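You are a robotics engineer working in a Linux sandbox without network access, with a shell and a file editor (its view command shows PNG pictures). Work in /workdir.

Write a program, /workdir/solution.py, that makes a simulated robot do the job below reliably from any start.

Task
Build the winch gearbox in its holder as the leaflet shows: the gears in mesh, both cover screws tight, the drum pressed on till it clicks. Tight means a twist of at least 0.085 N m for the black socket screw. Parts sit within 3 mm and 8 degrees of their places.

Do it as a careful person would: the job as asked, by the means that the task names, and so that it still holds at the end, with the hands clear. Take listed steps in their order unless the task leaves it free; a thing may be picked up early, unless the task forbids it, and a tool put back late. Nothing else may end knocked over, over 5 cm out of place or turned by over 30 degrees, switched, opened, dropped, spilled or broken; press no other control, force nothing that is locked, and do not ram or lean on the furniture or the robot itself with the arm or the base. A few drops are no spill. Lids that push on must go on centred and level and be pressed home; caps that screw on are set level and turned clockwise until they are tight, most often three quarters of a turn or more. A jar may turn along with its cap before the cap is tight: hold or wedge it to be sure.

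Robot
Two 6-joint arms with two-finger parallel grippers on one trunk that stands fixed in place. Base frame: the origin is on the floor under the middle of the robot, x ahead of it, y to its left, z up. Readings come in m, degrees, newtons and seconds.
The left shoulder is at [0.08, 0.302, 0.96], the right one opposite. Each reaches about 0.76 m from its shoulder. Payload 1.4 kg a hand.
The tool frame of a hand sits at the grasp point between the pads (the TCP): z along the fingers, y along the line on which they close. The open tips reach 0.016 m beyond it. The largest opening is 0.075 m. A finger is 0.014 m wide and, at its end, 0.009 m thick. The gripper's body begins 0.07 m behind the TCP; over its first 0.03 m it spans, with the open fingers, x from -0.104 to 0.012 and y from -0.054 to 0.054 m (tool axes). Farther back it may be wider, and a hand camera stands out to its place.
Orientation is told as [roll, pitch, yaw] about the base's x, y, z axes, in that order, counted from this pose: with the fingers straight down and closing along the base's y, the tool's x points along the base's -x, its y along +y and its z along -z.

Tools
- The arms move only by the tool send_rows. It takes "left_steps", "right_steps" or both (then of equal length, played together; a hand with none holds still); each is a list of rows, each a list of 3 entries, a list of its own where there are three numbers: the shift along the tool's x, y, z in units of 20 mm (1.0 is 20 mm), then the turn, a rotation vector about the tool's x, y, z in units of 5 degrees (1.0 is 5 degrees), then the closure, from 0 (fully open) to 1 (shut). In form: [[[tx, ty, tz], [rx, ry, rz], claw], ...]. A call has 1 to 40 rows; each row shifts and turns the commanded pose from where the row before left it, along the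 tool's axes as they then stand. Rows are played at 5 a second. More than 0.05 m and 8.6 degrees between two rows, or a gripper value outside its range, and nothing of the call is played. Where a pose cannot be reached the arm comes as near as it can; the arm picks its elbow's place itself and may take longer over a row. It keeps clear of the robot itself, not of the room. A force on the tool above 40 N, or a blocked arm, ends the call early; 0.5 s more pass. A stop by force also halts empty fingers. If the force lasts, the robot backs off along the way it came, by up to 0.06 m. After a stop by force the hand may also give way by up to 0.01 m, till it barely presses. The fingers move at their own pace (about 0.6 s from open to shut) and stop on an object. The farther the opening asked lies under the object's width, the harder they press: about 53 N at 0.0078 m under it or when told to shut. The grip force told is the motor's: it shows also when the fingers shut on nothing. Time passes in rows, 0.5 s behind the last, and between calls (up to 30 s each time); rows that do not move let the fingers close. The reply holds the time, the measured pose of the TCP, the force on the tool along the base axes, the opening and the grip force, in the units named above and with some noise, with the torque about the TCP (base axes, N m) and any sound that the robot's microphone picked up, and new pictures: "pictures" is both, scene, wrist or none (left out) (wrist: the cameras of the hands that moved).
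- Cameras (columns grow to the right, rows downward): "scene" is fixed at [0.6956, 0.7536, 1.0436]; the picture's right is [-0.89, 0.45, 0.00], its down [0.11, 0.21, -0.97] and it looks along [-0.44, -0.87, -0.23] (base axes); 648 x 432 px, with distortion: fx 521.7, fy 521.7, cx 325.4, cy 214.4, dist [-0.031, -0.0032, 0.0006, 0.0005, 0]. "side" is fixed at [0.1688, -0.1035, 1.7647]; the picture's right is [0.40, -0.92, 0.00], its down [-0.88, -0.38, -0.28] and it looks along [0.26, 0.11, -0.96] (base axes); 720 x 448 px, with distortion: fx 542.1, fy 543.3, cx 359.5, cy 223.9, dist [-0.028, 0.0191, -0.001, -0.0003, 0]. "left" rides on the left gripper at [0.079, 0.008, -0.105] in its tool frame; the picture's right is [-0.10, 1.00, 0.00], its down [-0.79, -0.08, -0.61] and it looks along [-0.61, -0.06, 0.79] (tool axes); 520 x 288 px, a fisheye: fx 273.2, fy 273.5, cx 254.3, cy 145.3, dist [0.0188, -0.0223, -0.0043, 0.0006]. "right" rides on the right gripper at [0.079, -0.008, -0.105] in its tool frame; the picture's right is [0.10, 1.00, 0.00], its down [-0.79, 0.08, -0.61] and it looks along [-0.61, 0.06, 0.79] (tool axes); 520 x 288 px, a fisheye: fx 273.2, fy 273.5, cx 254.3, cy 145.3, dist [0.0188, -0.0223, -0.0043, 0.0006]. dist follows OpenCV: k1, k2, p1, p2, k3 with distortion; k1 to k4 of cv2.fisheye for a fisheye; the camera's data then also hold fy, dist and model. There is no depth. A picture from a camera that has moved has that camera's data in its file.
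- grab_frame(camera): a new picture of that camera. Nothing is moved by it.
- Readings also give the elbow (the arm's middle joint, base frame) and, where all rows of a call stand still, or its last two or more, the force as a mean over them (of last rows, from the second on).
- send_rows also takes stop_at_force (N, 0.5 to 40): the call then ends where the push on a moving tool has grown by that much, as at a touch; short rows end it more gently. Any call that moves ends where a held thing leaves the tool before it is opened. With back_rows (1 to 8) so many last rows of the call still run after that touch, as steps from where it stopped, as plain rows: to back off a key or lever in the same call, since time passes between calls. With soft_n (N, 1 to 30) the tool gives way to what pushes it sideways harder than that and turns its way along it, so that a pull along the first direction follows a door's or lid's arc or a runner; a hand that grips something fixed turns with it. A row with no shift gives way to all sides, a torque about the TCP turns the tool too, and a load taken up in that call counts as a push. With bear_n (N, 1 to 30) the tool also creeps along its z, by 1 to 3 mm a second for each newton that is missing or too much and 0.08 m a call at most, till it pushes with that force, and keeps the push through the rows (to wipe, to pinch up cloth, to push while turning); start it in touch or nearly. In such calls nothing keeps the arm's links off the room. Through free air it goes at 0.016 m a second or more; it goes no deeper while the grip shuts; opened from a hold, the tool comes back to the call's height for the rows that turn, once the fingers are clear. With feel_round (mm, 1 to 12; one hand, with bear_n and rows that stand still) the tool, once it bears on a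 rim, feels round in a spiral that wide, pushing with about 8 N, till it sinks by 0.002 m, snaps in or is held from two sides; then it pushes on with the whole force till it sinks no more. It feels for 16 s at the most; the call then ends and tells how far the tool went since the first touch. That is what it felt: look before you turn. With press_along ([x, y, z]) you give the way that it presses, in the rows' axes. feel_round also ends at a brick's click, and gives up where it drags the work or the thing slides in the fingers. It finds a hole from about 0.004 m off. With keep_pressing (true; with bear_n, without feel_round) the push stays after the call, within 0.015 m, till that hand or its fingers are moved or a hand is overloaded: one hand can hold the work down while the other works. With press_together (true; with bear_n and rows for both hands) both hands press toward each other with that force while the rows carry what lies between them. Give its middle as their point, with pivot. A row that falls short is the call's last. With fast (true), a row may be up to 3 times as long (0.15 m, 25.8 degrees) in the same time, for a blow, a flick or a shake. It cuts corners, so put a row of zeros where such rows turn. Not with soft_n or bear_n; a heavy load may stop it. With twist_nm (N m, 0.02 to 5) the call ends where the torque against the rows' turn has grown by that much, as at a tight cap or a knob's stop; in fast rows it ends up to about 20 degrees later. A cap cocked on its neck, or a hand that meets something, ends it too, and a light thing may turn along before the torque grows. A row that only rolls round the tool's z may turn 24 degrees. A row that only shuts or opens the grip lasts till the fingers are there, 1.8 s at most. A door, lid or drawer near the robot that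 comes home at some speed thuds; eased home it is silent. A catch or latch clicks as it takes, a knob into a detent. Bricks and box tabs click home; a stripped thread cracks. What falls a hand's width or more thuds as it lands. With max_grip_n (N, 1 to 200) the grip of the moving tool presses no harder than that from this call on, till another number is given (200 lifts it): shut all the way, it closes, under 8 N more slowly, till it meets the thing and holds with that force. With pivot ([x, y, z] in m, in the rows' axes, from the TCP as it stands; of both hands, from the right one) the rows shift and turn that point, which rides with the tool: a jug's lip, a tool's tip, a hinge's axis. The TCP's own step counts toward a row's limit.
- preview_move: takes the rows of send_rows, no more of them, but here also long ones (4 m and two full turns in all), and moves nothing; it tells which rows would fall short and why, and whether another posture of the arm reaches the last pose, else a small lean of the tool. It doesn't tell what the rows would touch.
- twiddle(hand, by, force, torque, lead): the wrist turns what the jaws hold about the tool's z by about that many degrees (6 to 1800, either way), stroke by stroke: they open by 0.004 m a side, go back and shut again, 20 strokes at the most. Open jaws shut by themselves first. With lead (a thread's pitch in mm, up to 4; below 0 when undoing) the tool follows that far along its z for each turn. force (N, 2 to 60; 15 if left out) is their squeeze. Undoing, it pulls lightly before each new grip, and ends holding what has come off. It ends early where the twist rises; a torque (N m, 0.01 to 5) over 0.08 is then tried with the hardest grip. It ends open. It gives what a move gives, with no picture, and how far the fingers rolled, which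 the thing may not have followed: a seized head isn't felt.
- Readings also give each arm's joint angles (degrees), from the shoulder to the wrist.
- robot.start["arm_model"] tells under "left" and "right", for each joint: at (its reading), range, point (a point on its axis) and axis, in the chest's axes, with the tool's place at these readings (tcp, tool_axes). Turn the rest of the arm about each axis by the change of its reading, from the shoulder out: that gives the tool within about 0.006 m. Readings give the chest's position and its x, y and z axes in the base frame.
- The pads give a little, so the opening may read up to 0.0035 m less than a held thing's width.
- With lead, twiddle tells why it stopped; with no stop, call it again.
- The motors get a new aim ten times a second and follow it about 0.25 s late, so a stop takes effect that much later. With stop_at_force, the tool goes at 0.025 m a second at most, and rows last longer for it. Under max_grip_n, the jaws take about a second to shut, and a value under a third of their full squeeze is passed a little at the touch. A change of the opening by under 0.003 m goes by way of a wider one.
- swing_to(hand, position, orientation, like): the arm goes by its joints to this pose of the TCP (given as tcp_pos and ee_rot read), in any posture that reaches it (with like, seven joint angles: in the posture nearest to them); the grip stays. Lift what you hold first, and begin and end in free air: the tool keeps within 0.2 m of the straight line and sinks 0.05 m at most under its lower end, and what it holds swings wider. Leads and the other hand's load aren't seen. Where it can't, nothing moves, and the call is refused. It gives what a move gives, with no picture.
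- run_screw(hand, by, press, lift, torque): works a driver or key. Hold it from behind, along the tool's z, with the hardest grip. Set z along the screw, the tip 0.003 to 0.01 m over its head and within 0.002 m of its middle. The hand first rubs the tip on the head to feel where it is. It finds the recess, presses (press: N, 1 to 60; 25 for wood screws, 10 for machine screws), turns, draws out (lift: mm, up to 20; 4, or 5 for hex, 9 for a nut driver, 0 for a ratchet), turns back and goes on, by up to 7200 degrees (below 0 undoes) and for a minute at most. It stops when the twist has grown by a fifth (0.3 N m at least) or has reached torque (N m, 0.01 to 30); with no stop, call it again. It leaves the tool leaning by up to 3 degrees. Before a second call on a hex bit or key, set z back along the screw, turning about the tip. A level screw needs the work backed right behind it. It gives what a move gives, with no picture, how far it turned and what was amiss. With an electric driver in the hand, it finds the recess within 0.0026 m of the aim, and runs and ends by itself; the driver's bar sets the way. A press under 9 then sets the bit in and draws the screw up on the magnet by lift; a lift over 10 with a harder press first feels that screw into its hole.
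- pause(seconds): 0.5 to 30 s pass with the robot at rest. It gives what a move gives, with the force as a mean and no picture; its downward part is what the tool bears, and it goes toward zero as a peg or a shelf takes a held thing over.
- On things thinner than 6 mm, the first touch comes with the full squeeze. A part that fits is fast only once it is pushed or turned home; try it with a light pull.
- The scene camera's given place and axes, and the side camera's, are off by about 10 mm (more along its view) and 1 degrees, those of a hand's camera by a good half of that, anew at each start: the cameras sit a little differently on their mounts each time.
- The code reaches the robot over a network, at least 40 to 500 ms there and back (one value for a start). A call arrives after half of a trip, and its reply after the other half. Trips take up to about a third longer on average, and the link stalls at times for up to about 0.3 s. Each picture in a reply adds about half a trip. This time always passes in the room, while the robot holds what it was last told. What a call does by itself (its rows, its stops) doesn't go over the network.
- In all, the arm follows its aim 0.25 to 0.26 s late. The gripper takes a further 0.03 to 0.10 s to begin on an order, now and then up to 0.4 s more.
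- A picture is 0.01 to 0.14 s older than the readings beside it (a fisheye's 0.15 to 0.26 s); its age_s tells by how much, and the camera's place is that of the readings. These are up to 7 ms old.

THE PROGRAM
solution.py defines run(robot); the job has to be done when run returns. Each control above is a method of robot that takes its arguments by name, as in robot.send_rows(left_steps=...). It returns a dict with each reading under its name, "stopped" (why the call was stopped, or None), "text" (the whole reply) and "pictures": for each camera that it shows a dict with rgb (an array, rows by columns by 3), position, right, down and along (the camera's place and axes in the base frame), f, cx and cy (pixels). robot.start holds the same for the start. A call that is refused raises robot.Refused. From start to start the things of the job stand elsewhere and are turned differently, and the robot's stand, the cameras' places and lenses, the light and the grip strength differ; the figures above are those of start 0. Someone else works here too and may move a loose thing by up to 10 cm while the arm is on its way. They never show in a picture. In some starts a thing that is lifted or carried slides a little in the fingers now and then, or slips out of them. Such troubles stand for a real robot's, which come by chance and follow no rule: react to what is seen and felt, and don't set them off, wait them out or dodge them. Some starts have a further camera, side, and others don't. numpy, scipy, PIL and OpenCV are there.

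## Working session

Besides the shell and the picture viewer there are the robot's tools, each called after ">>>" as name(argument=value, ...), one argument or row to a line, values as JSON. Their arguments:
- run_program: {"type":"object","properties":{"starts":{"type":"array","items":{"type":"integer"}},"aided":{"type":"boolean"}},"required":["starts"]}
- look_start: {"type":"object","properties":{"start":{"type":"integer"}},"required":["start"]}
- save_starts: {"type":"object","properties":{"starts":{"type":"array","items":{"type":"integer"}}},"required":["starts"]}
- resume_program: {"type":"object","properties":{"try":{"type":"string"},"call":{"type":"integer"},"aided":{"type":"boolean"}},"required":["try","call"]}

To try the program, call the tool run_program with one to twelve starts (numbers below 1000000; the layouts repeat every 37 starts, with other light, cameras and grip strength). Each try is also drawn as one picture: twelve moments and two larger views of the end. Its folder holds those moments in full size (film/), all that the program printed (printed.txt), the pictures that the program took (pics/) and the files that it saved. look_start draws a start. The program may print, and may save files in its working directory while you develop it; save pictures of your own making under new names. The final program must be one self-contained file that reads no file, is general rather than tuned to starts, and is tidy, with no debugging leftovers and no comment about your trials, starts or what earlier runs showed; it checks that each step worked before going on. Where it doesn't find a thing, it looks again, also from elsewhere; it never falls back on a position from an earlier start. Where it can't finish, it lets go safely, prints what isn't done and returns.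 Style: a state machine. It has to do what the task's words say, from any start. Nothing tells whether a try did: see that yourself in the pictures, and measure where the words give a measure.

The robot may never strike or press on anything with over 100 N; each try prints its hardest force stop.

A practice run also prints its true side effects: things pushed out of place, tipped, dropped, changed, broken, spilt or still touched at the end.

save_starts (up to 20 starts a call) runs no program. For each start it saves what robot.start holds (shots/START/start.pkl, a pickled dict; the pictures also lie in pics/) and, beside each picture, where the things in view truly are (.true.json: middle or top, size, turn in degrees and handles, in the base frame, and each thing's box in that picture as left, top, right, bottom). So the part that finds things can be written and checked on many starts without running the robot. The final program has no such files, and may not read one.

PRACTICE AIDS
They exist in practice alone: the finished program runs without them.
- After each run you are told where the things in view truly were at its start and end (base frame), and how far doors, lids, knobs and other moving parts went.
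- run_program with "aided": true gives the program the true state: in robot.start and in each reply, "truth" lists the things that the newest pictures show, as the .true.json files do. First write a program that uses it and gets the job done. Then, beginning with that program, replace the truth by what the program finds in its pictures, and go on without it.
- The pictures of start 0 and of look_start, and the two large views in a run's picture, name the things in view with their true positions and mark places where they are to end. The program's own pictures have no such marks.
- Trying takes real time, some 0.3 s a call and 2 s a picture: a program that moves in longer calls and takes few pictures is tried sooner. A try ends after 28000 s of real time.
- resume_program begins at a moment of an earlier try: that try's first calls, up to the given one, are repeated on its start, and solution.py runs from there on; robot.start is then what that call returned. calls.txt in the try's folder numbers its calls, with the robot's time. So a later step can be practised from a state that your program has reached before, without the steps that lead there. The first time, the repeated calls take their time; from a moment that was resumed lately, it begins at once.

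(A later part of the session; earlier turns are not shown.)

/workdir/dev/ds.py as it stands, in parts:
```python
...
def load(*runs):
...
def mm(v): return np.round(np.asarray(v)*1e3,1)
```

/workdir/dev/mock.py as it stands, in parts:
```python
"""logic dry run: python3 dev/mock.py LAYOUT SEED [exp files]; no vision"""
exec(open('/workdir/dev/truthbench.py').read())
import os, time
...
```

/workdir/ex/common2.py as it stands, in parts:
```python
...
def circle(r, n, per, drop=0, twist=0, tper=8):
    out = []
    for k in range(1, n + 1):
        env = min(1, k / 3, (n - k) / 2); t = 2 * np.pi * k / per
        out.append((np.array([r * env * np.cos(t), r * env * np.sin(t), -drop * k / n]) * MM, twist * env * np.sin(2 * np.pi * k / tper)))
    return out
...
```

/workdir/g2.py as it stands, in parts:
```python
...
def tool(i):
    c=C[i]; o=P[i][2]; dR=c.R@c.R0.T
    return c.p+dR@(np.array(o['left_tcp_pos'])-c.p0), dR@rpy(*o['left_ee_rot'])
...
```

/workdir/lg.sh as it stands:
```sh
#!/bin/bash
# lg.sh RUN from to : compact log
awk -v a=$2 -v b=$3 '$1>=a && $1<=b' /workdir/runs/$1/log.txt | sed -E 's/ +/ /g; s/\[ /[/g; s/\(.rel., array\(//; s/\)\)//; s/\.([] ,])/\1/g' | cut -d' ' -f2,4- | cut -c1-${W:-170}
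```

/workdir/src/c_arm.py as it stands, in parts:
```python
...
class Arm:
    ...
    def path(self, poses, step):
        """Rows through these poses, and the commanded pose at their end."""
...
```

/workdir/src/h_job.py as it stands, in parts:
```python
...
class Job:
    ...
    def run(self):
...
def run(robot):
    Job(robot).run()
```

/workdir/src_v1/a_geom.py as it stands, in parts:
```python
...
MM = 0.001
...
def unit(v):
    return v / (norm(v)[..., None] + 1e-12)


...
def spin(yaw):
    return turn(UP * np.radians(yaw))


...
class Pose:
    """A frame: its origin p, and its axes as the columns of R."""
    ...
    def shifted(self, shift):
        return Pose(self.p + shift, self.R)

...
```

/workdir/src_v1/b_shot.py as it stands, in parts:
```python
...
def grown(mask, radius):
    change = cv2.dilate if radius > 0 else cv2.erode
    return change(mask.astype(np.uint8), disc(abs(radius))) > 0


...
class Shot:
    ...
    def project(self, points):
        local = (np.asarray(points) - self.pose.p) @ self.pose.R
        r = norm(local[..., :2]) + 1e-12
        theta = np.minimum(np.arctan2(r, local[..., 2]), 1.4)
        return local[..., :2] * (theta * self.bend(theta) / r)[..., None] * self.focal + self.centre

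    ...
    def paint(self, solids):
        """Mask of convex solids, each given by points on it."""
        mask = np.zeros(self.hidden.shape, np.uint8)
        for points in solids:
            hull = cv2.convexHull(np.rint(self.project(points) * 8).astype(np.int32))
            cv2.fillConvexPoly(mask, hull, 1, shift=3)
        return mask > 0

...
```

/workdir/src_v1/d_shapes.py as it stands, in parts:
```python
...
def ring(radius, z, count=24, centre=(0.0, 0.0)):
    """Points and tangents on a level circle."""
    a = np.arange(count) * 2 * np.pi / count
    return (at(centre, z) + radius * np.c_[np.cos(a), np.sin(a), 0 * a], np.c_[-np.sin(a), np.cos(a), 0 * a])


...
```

View /workdir/v/t.png

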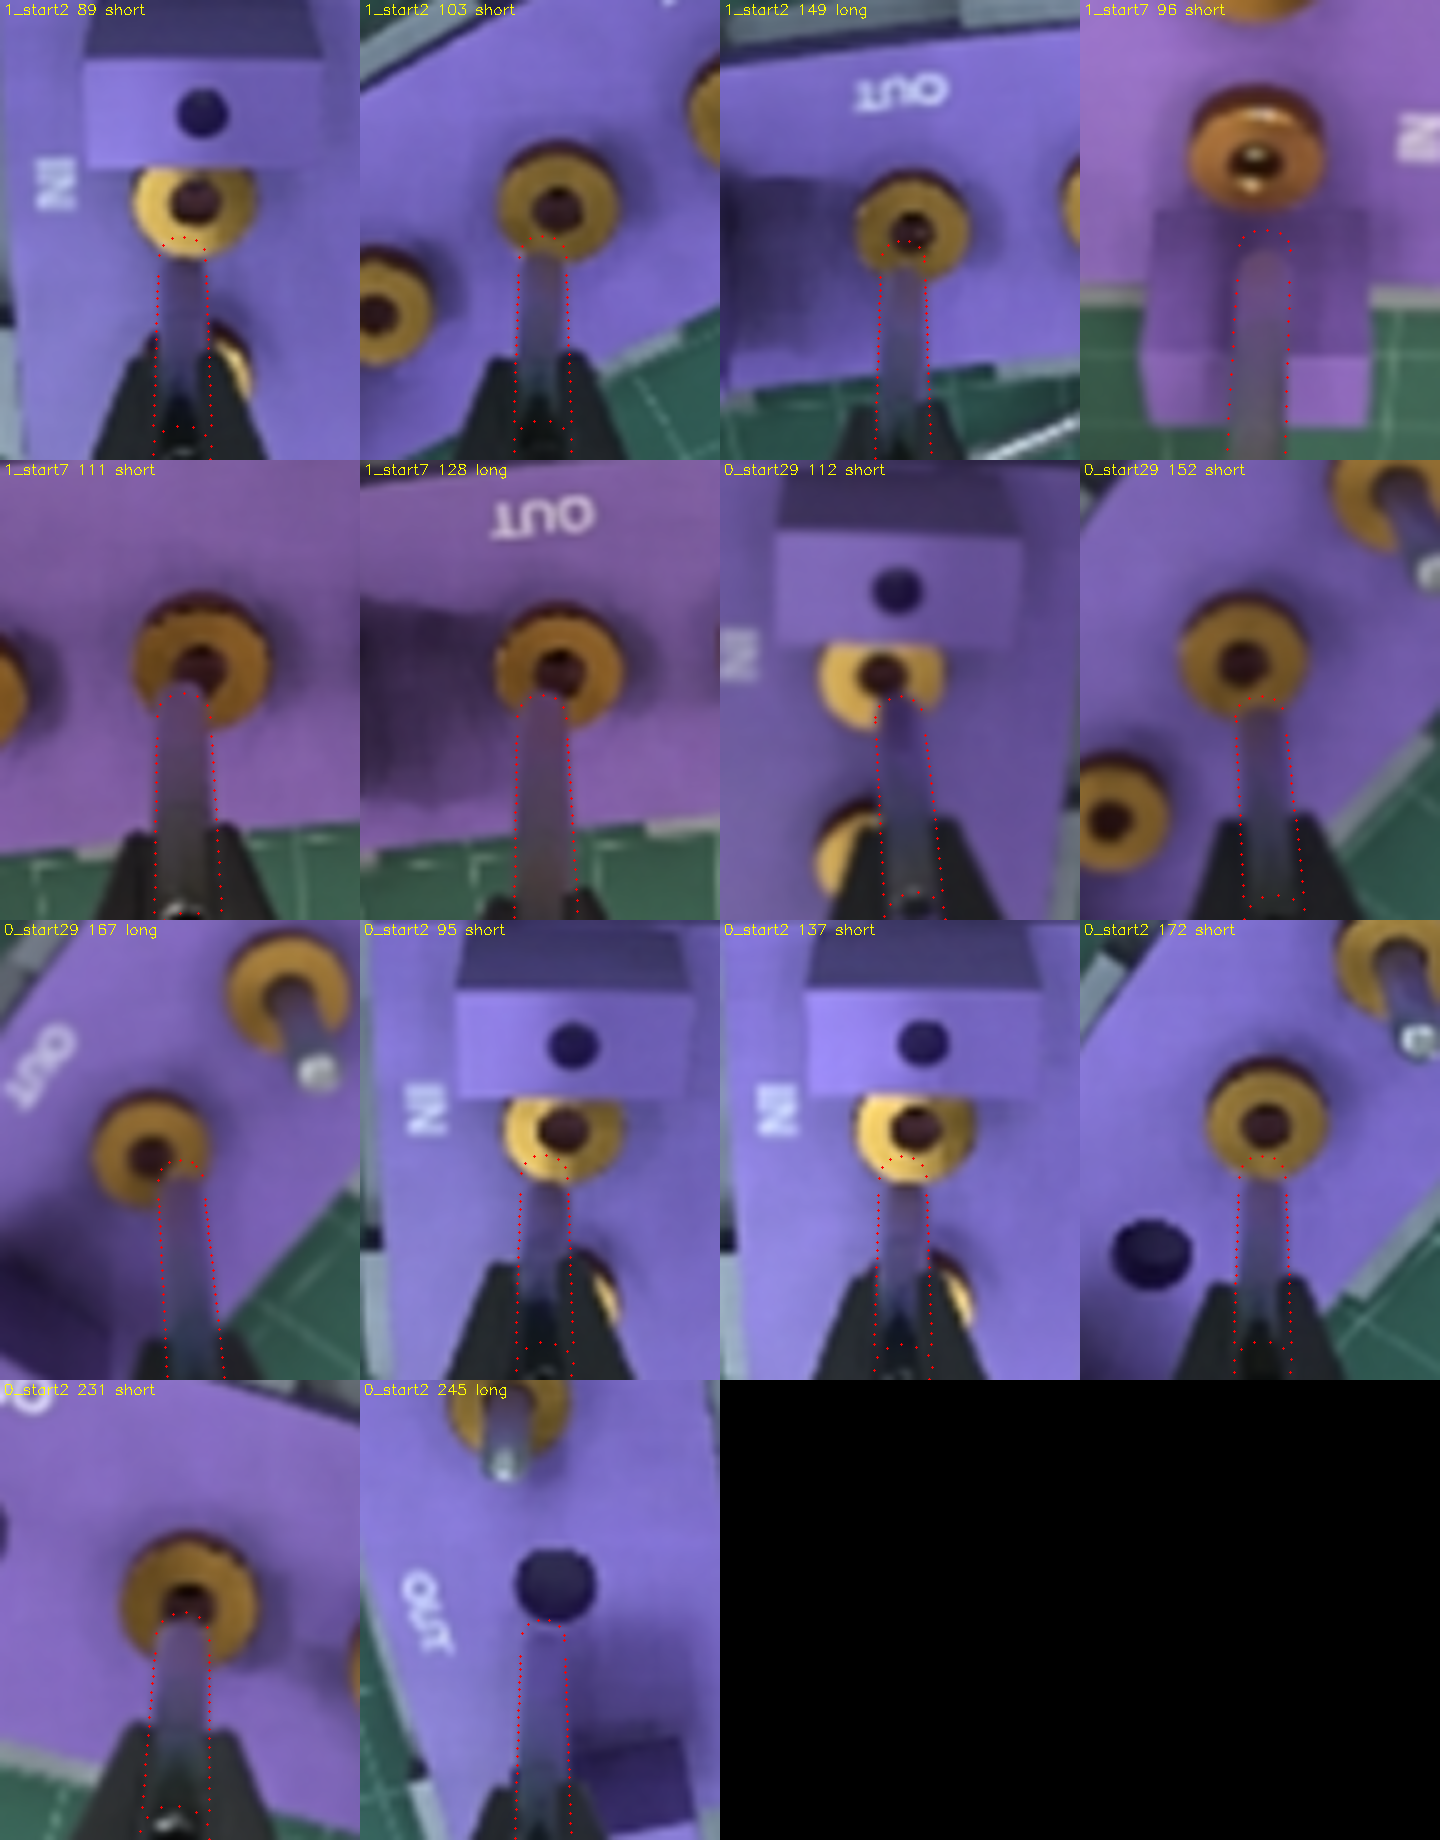

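```bash
cd /workdir && sed -n '/^class Hunt/,/^def /p' src/g_plan.py; for r in 030_start2 030_start29; do W=120 ./lg.sh $r 85 260 | awk '/== thread/{p=($0~/shaft/)} /== (seat|choose|recover)/{p=0} p' | grep -v "hop move" | cut -c1-75; done
```

```text
class Hunt:
    """Where a hole may lie around its measured place, given where a part did not go in."""
    SPOTS = np.stack(np.meshgrid(*[np.arange(-20, 21) * 0.25 * MM] * 2, [0], indexing='ij'), -1)[:, :, 0]
    CAPTURE = 0.9 * MM

    def __init__(self, yaw):
        """The pads centre a part from the sides, so there is more doubt along the heading yaw."""
        local = self.SPOTS @ spin(yaw) / MM
        self.odds = np.exp(-norm(local / (1.1, 0.7, 1)) ** 2 / 2) + 0.04 * np.exp(-norm(local / (2.4, 1.7, 1)) ** 2 / 2)

    def missed(self, offset):
        self.odds *= 1 - 0.85 * np.exp(-(norm(self.SPOTS - at(offset, 0)) / self.CAPTURE) ** 4)

    def best(self):
        chance = cv2.GaussianBlur(self.odds, (0, 0), 2.4)
        return self.SPOTS[np.unravel_index(chance.argmax(), chance.shape)]
96 == thread short shaft
97 thread sink touch 17 [0.1, 0.5, 22 ] F [0 -0 2] w 4.40 STOP 
98 rise shift 2 [0 , -0 , 25.3] F [-1 -0 -2] w 4.40 
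99 thread sink touch 17 [0.8, 0.4, 21.7] F [-2 1 0] w 4.40 STOP 
100 rise shift 2 [1 , 0.5, 24.9] F [1 -1 -2] w 4.40 
101 thread sink touch 17 [0.6, -0.3, 22.3] F [-2 2 1] w 4.40 STOP 
102 rise shift 2 [0.8, -0.3, 24.9] F [-0 -0 -2] w 4.40 
103 thread sink touch 18 [-0.5, -0.1, 22.2] F [2 -3 0] w 4.40 STOP 
104 rise shift 2 [0.1, -0.5, 25.4] F [1 -1 -2] w 4.40 
105 thread sink touch 17 [0.9, -2.1, 25.6] F [-1 1 -0] w 4.40 STOP 
106 rise shift 2 [0.1, -1.1, 29.4] F [1 -1 -2] w 4.40 
107 thread sink touch 20 [0.1, -0.8, 28.1] F [1 -1 0] w 4.40 STOP 
108 rise shift 2 [-0.5, -0.3, 31.7] F [4 -5 -1] w 4.40 
109 thread sink touch 22 [-0.1, 1.9, 22 ] F [-0 -0 2] w 4.40 STOP 
110 rise shift 2 [-0.5, 2.6, 25 ] F [1 -1 -1] w 4.40 
111 thread sink touch 17 [-0.3, 1.8, 21.9] F [-0 0 2] w 4.40 STOP 
112 rise shift 2 [-0.1, 1.1, 25.1] F [0 1 -1] w 4.40 
113 thread sink touch 18 [0.2, -1.8, 22 ] F [-0 0 2] w 4.40 STOP 
114 rise shift 2 [-0.9, -1.5, 24.4] F [2 -1 -2] w 4.40 
115 thread sink touch 17 [-1.8, 1 , 22.3] F [1 -3 0] w 4.40 STOP 
116 rise shift 2 [-1.1, 0.7, 25.3] F [-0 0 -1] w 4.40 
117 thread sink touch 18 [-0.3, -1.1, 25.5] F [-1 2 0] w 4.40 STOP 
118 rise shift 2 [-0.4, -1.3, 28.9] F [-1 0 -1] w 4.40 
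119 thread sink touch 19 [-0.5, -0.1, 28.4] F [2 -3 -0] w 4.40 STOP 
120 rise shift 2 [-0.5, 0.4, 33.1] F [3 -3 -2] w 4.40 
121 thread sink touch 22 [0.5, 0.5, 22 ] F [-0 -1 2] w 4.40 STOP 
122 rise shift 2 [1 , 0.3, 24.6] F [1 -0 -2] w 4.40 
123 thread sink touch 17 [-0.4, -0.6, 21.7] F [-0 2 1] w 4.40 STOP 
124 rise shift 2 [-1 , 0.1, 24.4] F [0 -0 -2] w 4.40 
124 !! TROUBLE the short shaft does not go in
138 == thread short shaft
139 thread sink touch 15 [0.6, 0.1, 21.8] F [1 -3 1] w 3.90 STOP 
140 rise shift 2 [2.1, -0.2, 24.8] F [2 -3 -0] w 3.90 
141 thread sink touch 17 [0.3, 0.4, 21.8] F [-1 0 2] w 3.90 STOP 
142 rise shift 2 [0.8, 0.1, 24.6] F [-1 1 -1] w 3.90 
143 thread sink touch 16 [0 , -0.3, 23.7] F [-1 2 -1] w 3.90 STOP 
144 rise shift 2 [-0.1, -0 , 28.4] F [0 -2 -0] w 3.90 
145 thread sink touch 19 [-0.5, 0.2, 21.6] F [-1 1 1] w 3.90 STOP 
146 rise shift 2 [-0.8, 0.4, 23.4] F [-0 1 -1] w 3.90 
147 thread sink touch 17 [0.8, -2.2, 23.6] F [-2 2 1] w 3.90 STOP 
148 rise shift 2 [1.6, -3 , 27.6] F [-2 3 -1] w 3.90 
149 thread sink touch 19 [1.5, -2.1, 27.8] F [0 -1 -0] w 3.90 STOP 
150 rise shift 2 [0.4, -1.2, 32.6] F [0 0 -1] w 3.90 
151 thread sink touch 22 [-1.7, 1.1, 30.1] F [-2 2 -1] w 3.90 STOP 
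152 rise shift 2 [-0.7, -0 , 34.5] F [0 -1 -2] w 3.90 
153 thread sink touch 23 [0.4, -2 , 34.9] F [2 -2 0] w 3.90 STOP 
154 rise shift 2 [0.5, -2 , 39.2] F [-1 1 -2] w 3.90 
155 thread sink touch 27 [-0 , -1.3, 39.6] F [-1 2 -2] w 3.90 STOP 
156 rise shift 2 [0.3, -1.8, 43.4] F [0 -1 -2] w 3.90 
157 thread sink touch 29 [0.1, 0.1, 21.8] F [2 -3 2] w 3.90 STOP 
158 rise shift 2 [0.3, 0.1, 24.8] F [0 0 -2] w 3.90 
159 thread sink touch 17 [0.5, 0.1, 21.6] F [0 -1 2] w 3.90 STOP 
160 rise shift 2 [0.8, -0.8, 25.6] F [2 -3 -2] w 3.90 
161 thread sink touch 17 [0.1, 1.5, 7.9] F [1 -2 2] w 3.90 STOP 
173 == thread short shaft
174 thread sink touch 18 [-0.8, -0.1, 21.7] F [-1 0 1] w 4.30 STOP 
175 rise shift 2 [-0.3, -1 , 25.2] F [-0 1 -1] w 4.30 
176 thread sink touch 17 [1.2, -2.7, 26.1] F [-3 4 1] w 4.30 STOP 
177 rise shift 2 [0.4, -1.4, 29.2] F [-2 3 -1] w 4.30 
178 thread sink touch 20 [-0.3, -0.1, 28.5] F [2 -4 0] w 4.30 STOP 
179 rise shift 2 [0.6, -1.6, 33.5] F [3 -4 -2] w 4.30 
180 thread sink touch 21 [1.2, -1.1, 31.9] F [-1 1 -0] w 4.30 STOP 
181 rise shift 2 [2 , -1.5, 36.8] F [-0 -0 -1] w 4.30 
182 thread sink touch 25 [0.8, 0 , 35.8] F [3 -4 -1] w 4.30 STOP 
183 rise shift 2 [0.9, -0.1, 41.1] F [2 -4 -1] w 4.30 
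184 thread sink touch 27 [-0.8, 2.2, 36.8] F [-0 0 -1] w 4.30 STOP 
185 rise shift 2 [-0.2, 1.2, 41.3] F [-1 2 -2] w 4.30 
186 thread sink touch 27 [-0.3, 1 , 28.4] F [2 -3 0] w 4.30 STOP 
187 rise shift 2 [0.7, 0.9, 32.3] F [1 -2 -2] w 4.30 
188 thread sink touch 22 [1.5, -2.1, 33.8] F [1 -0 0] w 4.30 STOP 
189 rise shift 2 [0.4, -1.2, 36.1] F [-0 1 -2] w 4.30 
190 thread sink touch 25 [-1 , -0.4, 23.8] F [3 -2 0] w 4.30 STOP 
191 rise shift 2 [-0.1, -1.4, 28.6] F [4 -6 -1] w 4.30 
192 thread sink touch 18 [1 , -2.1, 29 ] F [-3 3 0] w 4.30 STOP 
193 rise shift 2 [1.3, -2 , 32.9] F [0 1 -1] w 4.30 
194 thread sink touch 22 [1.3, -2.9, 34.9] F [1 -1 1] w 4.30 STOP 
195 rise shift 2 [-0.3, -1.2, 37.1] F [-2 2 -1] w 4.30 
196 thread sink touch 26 [-0.8, -0.6, 36.3] F [3 -4 0] w 4.30 STOP 
197 rise shift 2 [-0.4, -0.8, 40.4] F [1 -0 -2] w 4.30 
198 thread sink touch 27 [-0.8, 0.4, 40.7] F [-1 -1 0] w 4.30 STOP 
199 rise shift 2 [-1.4, 1.7, 44 ] F [1 -1 -2] w 4.30 
200 thread sink touch 29 [-0.2, -0.5, 44.7] F [-0 1 0] w 4.30 STOP 
201 rise shift 2 [0.8, -1.2, 49 ] F [-2 3 -1] w 4.30 
201 !! TROUBLE the short shaft does not go in
232 == thread short shaft
233 thread sink touch 17 [0.6, 0.8, 7 ] F [-0 -0 5] w 4.30 
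246 == thread long shaft
247 thread sink touch 18 [0.5, 0.3, 26.4] F [1 -3 -0] w 4.20 STOP 
248 rise shift 2 [1.1, -1.6, 32.5] F [-2 3 -0] w 4.20 
249 thread sink touch 21 [0.2, -0.6, 31.3] F [-1 1 -1] w 4.20 STOP 
250 rise shift 2 [-0.3, -0.6, 34.9] F [-0 -1 -1] w 4.20 
251 thread sink touch 23 [-1.2, 1 , 35 ] F [-1 1 -1] w 4.20 STOP 
252 rise shift 2 [-0.4, 0.6, 37.7] F [-2 4 -1] w 4.20 
253 thread sink touch 25 [-0.6, 0.5, 29.1] F [-3 4 -1] w 4.20 STOP 
254 rise shift 2 [-0.3, 0.4, 32.4] F [-1 2 -2] w 4.20 
255 thread sink touch 23 [-0.3, -1.3, 24.7] F [-1 3 -1] w 4.20 STOP 
256 rise shift 2 [0 , -1.7, 29.1] F [0 0 -2] w 4.20 
257 thread sink touch 20 [-0.3, 0.7, 27.7] F [4 -5 -1] w 4.20 STOP 
258 rise shift 2 [-0.4, 0.7, 32.3] F [0 -1 -1] w 4.20 
259 thread sink touch 21 [-0.2, 1.8, 30.4] F [2 -5 0] w 4.20 STOP 
260 rise shift 2 [0.2, 1.1, 34.2] F [0 0 -2] w 4.20 
113 == thread short shaft
114 thread sink touch 17 [-0.1, 1 , 22 ] F [-2 1 0] w 4.50 STOP 
115 rise shift 2 [-1.1, 2 , 24.9] F [-0 -1 -2] w 4.50 
116 thread sink touch 17 [0.4, 0.1, 21.9] F [-1 2 1] w 4.50 STOP 
117 rise shift 2 [0.1, 0.2, 25.1] F [0 0 -2] w 4.50 
118 thread sink touch 17 [0.2, -0.9, 22.1] F [-0 1 -0] w 4.50 STOP 
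119 rise shift 2 [-0.7, 0.5, 25 ] F [0 -0 -2] w 4.50 
120 thread sink touch 17 [-0.5, -0.2, 22.1] F [2 -2 3] w 4.50 STOP 
121 rise shift 2 [-1.1, 0.9, 24.6] F [0 -0 -1] w 4.50 
122 thread sink touch 17 [-0.1, -1.4, 22.3] F [-2 3 0] w 4.50 STOP 
123 rise shift 2 [-0.4, -1.8, 25.6] F [2 -1 -1] w 4.50 
124 thread sink touch 18 [-0.4, 1.1, 21.9] F [-1 -0 2] w 4.50 STOP 
125 rise shift 2 [-0.5, 0.3, 25.1] F [-0 0 -2] w 4.50 
126 thread sink touch 18 [1.6, -1.3, 21.9] F [-1 0 3] w 4.50 STOP 
127 rise shift 2 [1.4, -1.5, 25.2] F [0 -2 -2] w 4.50 
128 thread sink touch 17 [0.9, 1.1, 22.3] F [1 -0 1] w 4.50 STOP 
129 rise shift 2 [1 , 0.9, 25.9] F [-1 1 -1] w 4.50 
130 thread sink touch 17 [0.6, 1.3, 22.4] F [-1 1 -0] w 4.50 STOP 
131 rise shift 2 [0.1, 1.8, 25.7] F [1 -2 -2] w 4.50 
132 thread sink touch 18 [-1 , 0.5, 22.3] F [0 0 1] w 4.50 STOP 
133 rise shift 2 [-1 , 0.6, 26 ] F [2 -2 -1] w 4.50 
134 thread sink touch 17 [-0.5, 1.5, 22.1] F [0 1 -0] w 4.50 STOP 
135 rise shift 2 [-0.7, 1 , 25.6] F [-1 0 -2] w 4.50 
136 thread sink touch 18 [1.2, -2.8, 22.1] F [-1 0 2] w 4.50 STOP 
137 rise shift 2 [1.1, -2.5, 26 ] F [2 -2 -0] w 4.50 
138 thread sink touch 17 [0.4, -0 , 22.1] F [1 -2 2] w 4.50 STOP 
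139 rise shift 2 [0.4, -0.4, 26 ] F [2 -2 -2] w 4.50 
140 thread sink touch 17 [-0 , -2.3, 8 ] F [-0 0 2] w 4.50 STOP 
153 == thread short shaft
154 thread sink touch 19 [-0.3, 0.8, 25.9] F [0 -1 -0] w 4.10 STOP 
155 rise shift 2 [-0.9, 0.6, 30 ] F [2 -0 -2] w 4.10 
156 thread sink touch 20 [0.1, -1 , 6.6] F [-2 1 -0] w 4.10 STOP 
168 == thread long shaft
169 thread sink touch 17 [0.1, -0.4, 5.8] F [3 -3 3] w 4.30 STOP 
```

```bash
cd /workdir && cat > /tmp/t3.py <<'E'
import sys; sys.path.insert(0,'/workdir/dev')
from ds import *
S=load('031_start2','031_start7','030_start29','030_start2')
def shaft_foot(shot, pose, rim):
    flange = grown(shot.paint([rim @ ring(8.4 * MM, 0)[0]]), -1)
    steel = np.clip(shot.rgb[flange] @ [-0.6, 0, 1], 0, None)
    steel = np.minimum(steel, np.percentile(steel,95))
    foot = pose @ np.r_[ring(2.0 * MM, 0)[0], ring(2.8 * MM, MM)[0], ring(2.8 * MM, 0.02)[0]]
    shifts = np.array([[x, y, 0] for x in np.arange(-5, 5.1, .25) for y in np.arange(-1.5, 1.6, .25)]) * MM @ spin(shot.tool.yaw).T
    masks = np.array([shot.paint([foot + shift])[flange] for shift in shifts])
    likeness = unit(masks - masks.mean(1, keepdims=True)) @ unit(steel - steel.mean())
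    return shifts[likeness.argmax()], likeness.max()
tiles=[]
for s in S:
    if s.who[0]=='carry' and s.kind and 'shaft' in s.kind:
        P=s.tool@s.held; rim=s.case@Pose([0,s.step.place,s.step.entry]); sh,q=shaft_foot(s,P,rim)
        print(s.run,s.n,'yaw',round(s.tool.yaw),'tilt',round(s.tool.tilt),'h',mm(P.p[2]-rim.p[2]),'local',mm(sh@spin(s.tool.yaw))[:2],'=> enter at',mm(-sh)[:2],round(q,2))
        c=s.project(P.p); u,v=int(c[0]),int(c[1]); Z=6; h=20
        im=cv2.resize(cv2.getRectSubPix(s.rgb,(2*h+1,2*h+1),(u,v)),None,fx=Z,fy=Z,interpolation=cv2.INTER_CUBIC).clip(0,255).astype(np.uint8)
        pts=np.r_[P.shifted(sh)@np.r_[ring(2.0 * MM, 0)[0], ring(2.8 * MM, MM)[0]], rim@ring(.0084,0)[0]]
        for q in s.project(pts)[::2]:
            cv2.circle(im,(int((q[0]-u+h+.5)*Z),int((q[1]-v+h+.5)*Z)),1,(255,0,0),-1)
        cv2.putText(im,f'{s.run[2:]} {s.n}',(3,14),0,.5,(255,255,0),1); tiles.append(im)
while len(tiles)%5: tiles.append(0*tiles[0])
cv2.imwrite('/workdir/v/t.png',np.vstack([np.hstack(tiles[i:i+5]) for i in range(0,len(tiles),5)])[:,:,::-1])
E
python3 /tmp/t3.py
```

```text
031_start2 89 yaw -84 tilt 0 h 13.3 local [ 0.8 -1.5] => enter at [1.4 0.9] 0.0
031_start2 103 yaw -24 tilt -1 h 13.8 local [ 1.5 -1.2] => enter at [-0.9  1.7] 0.54
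031_start2 149 yaw -1 tilt 0 h 14.5 local [ 3.3 -0.5] => enter at [-3.2  0.5] 0.82
031_start7 96 yaw 84 tilt 24 h 14.1 local [-5.  -1.5] => enter at [-0.9  5.1] 0.0
031_start7 111 yaw 0 tilt 0 h 13.5 local [-2.  -0.2] => enter at [2.  0.2] 0.95
031_start7 128 yaw -1 tilt 0 h 14.8 local [-0.8  0.3] => enter at [ 0.7 -0.3] 0.95
030_start29 112 yaw -83 tilt 0 h 13.4 local [-0.2  0.5] => enter at [-0.5 -0.3] 0.25
030_start29 152 yaw -47 tilt 0 h 12.3 local [1. 0.] => enter at [-0.7  0.7] 0.6
030_start29 167 yaw -48 tilt 0 h 10.1 local [2.5 0. ] => enter at [-1.7  1.9] 0.88
030_start2 95 yaw -83 tilt 0 h 13.8 local [ 1.8 -1.5] => enter at [1.3 1.9] 0.0
030_start2 137 yaw -84 tilt 0 h 14.5 local [ 2.  -1.5] => enter at [1.3 2.2] 0.0
030_start2 172 yaw -48 tilt 0 h 15.6 local [-5.   1.5] => enter at [ 2.3 -4.7] 0.12
030_start2 231 yaw 11 tilt 0 h 12.2 local [ 0.5 -0.2] => enter at [-0.5  0.1] 0.94
030_start2 245 yaw -97 tilt 0 h 12.3 local [-1.7 -1.5] => enter at [ 1.3 -1.9] 0.31
```

View /workdir/v/t.png

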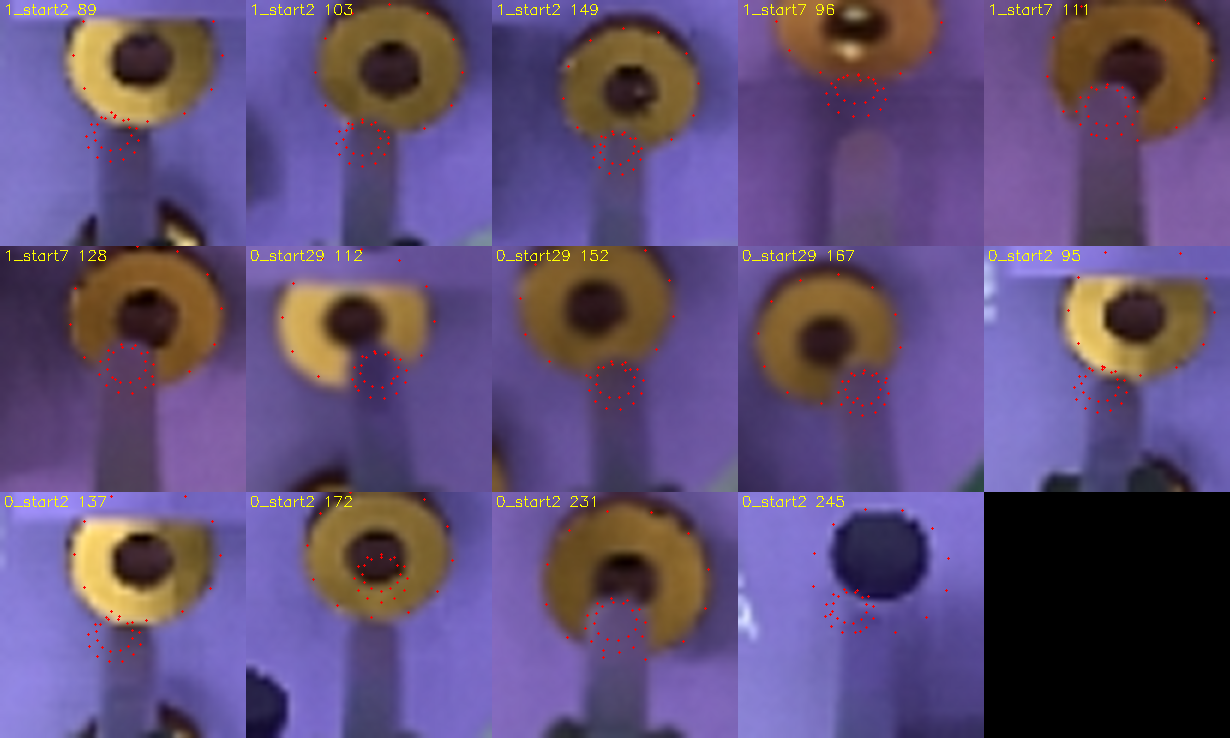

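```bash
cd /workdir && W=230 ./lg.sh 031_start7 174 186; W=200 ./lg.sh 031_start7 247 353 | grep "STROKE\|FINAL\|turning\|tighten \[" | cut -c1-200; W=150 ./lg.sh 031_start7 690 740 | grep -v "FEEL\|feel_round\|hop move" | tail -32
```

```text
174 see_case [279.8 -60.4 740 ] d [-0 0 0 -0 -0 0] share 0.73 
174 inspect [279.6 -83.3 761.8] d [0.7 -0.4 -0 -0.2 -1 0.3] share 0.69 ([0.279, -0.074, 0.766], 0, -178.0)
174 == choose orange gear
174 plan orange gear [185.6 -53.5 740 ] right (0, 0, 0) 32.00 goal [279.8 -52.4 761.5] -36 step 8.96
174 == approach orange gear
175 travel move 23 [241.9 429.4 948.8] F [-2 -1 -1] w 18.10 
176 travel move 26 [187.7 -53.5 784.3] F [1 -0 1] w 32.20 
177 see_thing [186.5 -54.2 740 ] d [0 0 0 0.9 -0.7 0 ] share 0.08 UNLOCATED ([0.188, -0.042, 0.749], 0, 111.0)
177 !! TROUBLE the orange gear is not where it was
177 == recover orange gear
178 recover set_opening 2 [187.6 -53.6 784.3] F [0 -0 1] w 32.20 
178 == search orange gear
179 STOP stopped in row 8 (right hand): the arm was blocked (arm near the robot's body); the commanded pose is now the measured o
179 travel move 18 [187.4 -53.2 806.3] F [0 1 1] w 75.00 STOP stops so far: 1
179 !! TROUBLE stopped in row 8 (right hand): the arm was blocked (arm near the robot's body); the commanded pose is now the measured one
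179 == recover orange gear
180 recover set_opening 2 [187.4 -53.1 806.3] F [-0 0 0] w 31.80 stops so far: 1
180 == search orange gear
181 STOP stopped in row 5 (right hand): the arm was blocked (arm near the robot's body); the commanded pose is now the measured o
181 travel move 16 [188.3 -52.7 810.7] F [1 1 -0] w 75.10 STOP stops so far: 2
181 !! TROUBLE stopped in row 5 (right hand): the arm was blocked (arm near the robot's body); the commanded pose is now the measured one
181 == recover orange gear
182 recover set_opening 2 [188.6 -52.8 810.5] F [0 0 1] w 31.90 stops so far: 2
182 ## SKIP STEP
183 recover set_opening 2 [188.6 -52.9 810.7] F [-0 -0 -0] w 50.00 stops so far: 2
183 == choose pinion
183 plan pinion [390.2 -72.3 740 ] right (-60, 0, 0) 25.00 goal [279.8 -22.4 761.5] 84 step 8.83
183 == approach pinion
184 travel move 24 [390.7 -73.1 786 ] F [-1 -1 1] w 24.60 stops so far: 2
185 see_thing [389.5 -73.5 740 ] d [0 0 0 -0.8 0.9 0 ] share 0.49 ([0.389, -0.064, 0.749], 0, -114.0)
185 == grip pinion
186 descend move 4 [389.3 -74.3 773.4] F [0 -0 2] w 24.60 stops so far: 2
249 turning left -33.99 -143.99
251 tighten [279.7 -2.8 780.9] d [-0.7 0.3 -0 0.1 -0.5 -0.1] share 0.77 ([0.28, 0.008, 0.789], 0, -126.0)
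259 STROKE 0 before ([0.0, 0.02, 0.02], 12.1, np.float64(-34.3 after ([0.04, -0.03, 0.03], 11.8, np.float64(-143.8)) ([0.279, 0.007, 0.789], 0, 125.0) pic yaw -143.70 [1 0.3 23.9]
265 STROKE 1 before ([0.02, -0.02, -0.01], 31.1, np.float64(-34.4 after ([-0.07, -0.03, 0.03], 31.0, np.float64(-143.4)) ([0.28, 0.007, 0.789], 0, 16.0) pic yaw -143.40 [0.8 0.1 24 ]
271 STROKE 2 before ([0.03, 0.0, -0.03], 23.6, np.float64(-34.3 after ([-0.09, -0.01, 0.06], 23.2, np.float64(-143.3)) ([0.279, 0.007, 0.789], 0, -94.0) pic yaw -143.30 [1.7 0.8 24.4]
277 STROKE 3 before ([-0.02, -0.03, -0.01], 30.4, np.float64(-34.4 after ([0.0, -0.05, 0.02], 30.6, np.float64(-143.5)) ([0.28, 0.008, 0.788], 0, 157.0) pic yaw -143.40 [1.7 0.8 24.2]
283 STROKE 4 before ([0.07, -0.01, -0.01], 14.0, np.float64(-34.5 after ([-0.03, -0.08, 0.05], 13.0, np.float64(-143.4)) ([0.28, 0.008, 0.788], 0, 53.0) pic yaw -143.50 [2.6 1 25.1]
289 STROKE 5 before ([0.0, 0.01, -0.01], 14.4, np.float64(-34.4 after ([-0.06, -0.04, 0.04], 14.4, np.float64(-143.7)) ([0.279, 0.007, 0.788], 0, -56.0) pic yaw -143.70 [1.7 0.7 23.6]
295 STROKE 6 before ([0.02, -0.03, -0.01], 15.2, np.float64(-34.5 after ([0.03, -0.03, 0.05], 15.0, np.float64(-143.7)) ([0.28, 0.008, 0.787], 0, -172.0) pic yaw -143.70 [1.9 0.8 26.2]
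301 STROKE 7 before ([0.01, 0.02, 0.0], 15.5, np.float64(-34.4 after ([-0.04, 0.0, 0.02], 16.1, np.float64(-143.6)) ([0.28, 0.008, 0.787], 0, 78.0) pic yaw -143.70 [1.8 0.8 24.4]
307 STROKE 8 before ([-0.01, 0.02, -0.01], 12.8, np.float64(-34.4 after ([0.04, 0.08, 0.03], 12.5, np.float64(-143.9)) ([0.279, 0.008, 0.787], 0, -32.0) pic yaw -143.80 [0.9 0.3 24.3]
313 STROKE 9 before ([-0.02, 0.0, 0.03], 15.5, np.float64(-34.4 after ([-0.03, -0.04, 0.04], 15.4, np.float64(-143.7)) ([0.279, 0.007, 0.787], 0, -139.0) pic yaw -143.80 [1.8 0.8 23.9]
319 STROKE 10 before ([0.0, -0.01, -0.01], 23.0, np.float64(-34.6 after ([-0.01, 0.07, 0.05], 22.7, np.float64(-143.9)) ([0.279, 0.008, 0.786], 0, 114.0) pic yaw -143.80 [1.9 1.1 24.2]
325 STROKE 11 before ([0.01, 0.03, -0.01], 28.0, np.float64(-34.6 after ([0.06, 0.02, -0.05], 28.3, np.float64(-106.5)) ([0.28, 0.008, 0.786], 0, 44.0) pic yaw -106.50 [1 2.1 25.2]
331 FINAL 0.1 before ([0.0, 0.06, -0.02], 60.0, np.float64(-33.8 after ([-0.02, 0.08, -0.02], 59.7, np.float64(-50.9)) ([0.28, 0.008, 0.786], 0, 40.0) pic yaw -50.90 [-0 1.6 25.8]
337 FINAL 0.15 before ([0.04, -0.02, -0.04], 59.9, np.float64(-34.1 after ([0.01, 0.01, 0.13], 60.0, np.float64(-60.1)) ([0.28, 0.008, 0.786], 0, 33.0) pic yaw -60.20 [0.2 1.9 26.9]
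343 FINAL 0.2 before ([0.09, 0.05, -0.07], 60.0, np.float64(-34.4 after ([0.04, -0.01, -0.03], 60.5, np.float64(-65.4)) ([0.28, 0.008, 0.787], 0, 27.0) pic yaw -65.40 [-0.9 2.6 26.7]
346 tighten [279.8 -2.3 777.8] d [-0.3 0.4 -0 0.2 0 -0.2] share 0.79 ([0.28, 0.008, 0.786], 0, 27.0)
709 == grip drum
710 descend move 6 [270.1 -294.8 770.5] F [-1 -1 2] w 44.00 stops so far: 2
711 see_thing [269.8 -295.3 740 ] d [0 0 0 -0.3 -0.1 -0 ] share 0.57 ([0.269, -0.285, 0.751], 0, -145.0)
712 descend move 3 [270.8 -294.8 763.7] F [-2 -1 1] w 44.00 stops so far: 2
713 close_on set_opening 2 [271.1 -295.2 763.6] F [-1 -1 1] w 28.20 stops so far: 2
713 == carry drum
714 travel move 19 [-0.2, 2.5, 91.7] F [-2 -2 1] w 28.20 stops so far: 2
715 see_case [279.8 -60.1 740 ] d [-0 -0 0 0 0.2 -0 ] share 0.46 
716 carry move 11 [1.1, -0.7, 70.8] F [-1 -0 2] w 28.20 stops so far: 2
716 == thread drum
718 thread sink touch 20 [-0.6, -1.9, 52.6] F [0 1 2] w 28.20 STOP stops so far: 2
719 thread sink touch 8 [-2 , -1.6, 52.7] F [2 1 2] w 28.20 STOP stops so far: 2
720 thread shift 5 [-2.5, -1.4, 51.7] F [0 1 8] w 28.20 stops so far: 2
721 thread shift 5 [-2.7, -1.7, 51 ] F [-2 -1 10] w 28.20 stops so far: 2
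722 thread shift 5 [-3.7, -0.2, 47.8] F [1 3 8] w 28.20 stops so far: 2
723 thread shift 5 [-3.8, -0.4, 47.4] F [1 3 12] w 28.20 stops so far: 2
724 thread shift 5 [-3.7, -1.1, 47.1] F [1 4 15] w 28.20 stops so far: 2
725 thread shift 5 [-4.1, -1.2, 46.8] F [1 3 18] w 28.20 stops so far: 2
726 thread shift 5 [-3.6, -1.6, 46.2] F [-2 2 21] w 28.20 stops so far: 2
727 thread shift 5 [-4.9, -2.8, 45.4] F [-1 2 26] w 28.20 stops so far: 2
728 thread shift 5 [-5.9, -4.2, 43.6] F [-1 3 29] w 28.20 stops so far: 2
729 thread shift 5 [-6.5, -4.8, 42.5] F [-0 3 29] w 28.20 stops so far: 2
730 thread shift 5 [-7 , -5.4, 41.4] F [2 5 33] w 28.20 stops so far: 2
731 rise shift 1 [-6.6, -5.1, 42.7] F [-1 2 29] w 28.20 stops so far: 2
732 let_go set_opening 2 [-4.7, -1.2, 48.4] F [-1 -0 0] w 37.10 stops so far: 2
732 == inspect drum
733 rise shift 8 [278.7 -82.9 822.8] F [1 2 -2] w 37.10 stops so far: 2
734 see_case [279.9 -60.3 740 ] d [0 0 -0.1 0.2 -0.2 0 ] share 0.47 
734 inspect [279.7 -82.3 787.5] d [0.1 -0.1 0 -0.1 -0.2 -0.5] share 0.17 ([0.275, -0.075, 0.799], 0, -85.0)
734 == choose 
734 == finish 
735 travel move 18 [242.4 -432.1 947.3] F [-2 0 -1] w 37.10 stops so far: 2
```

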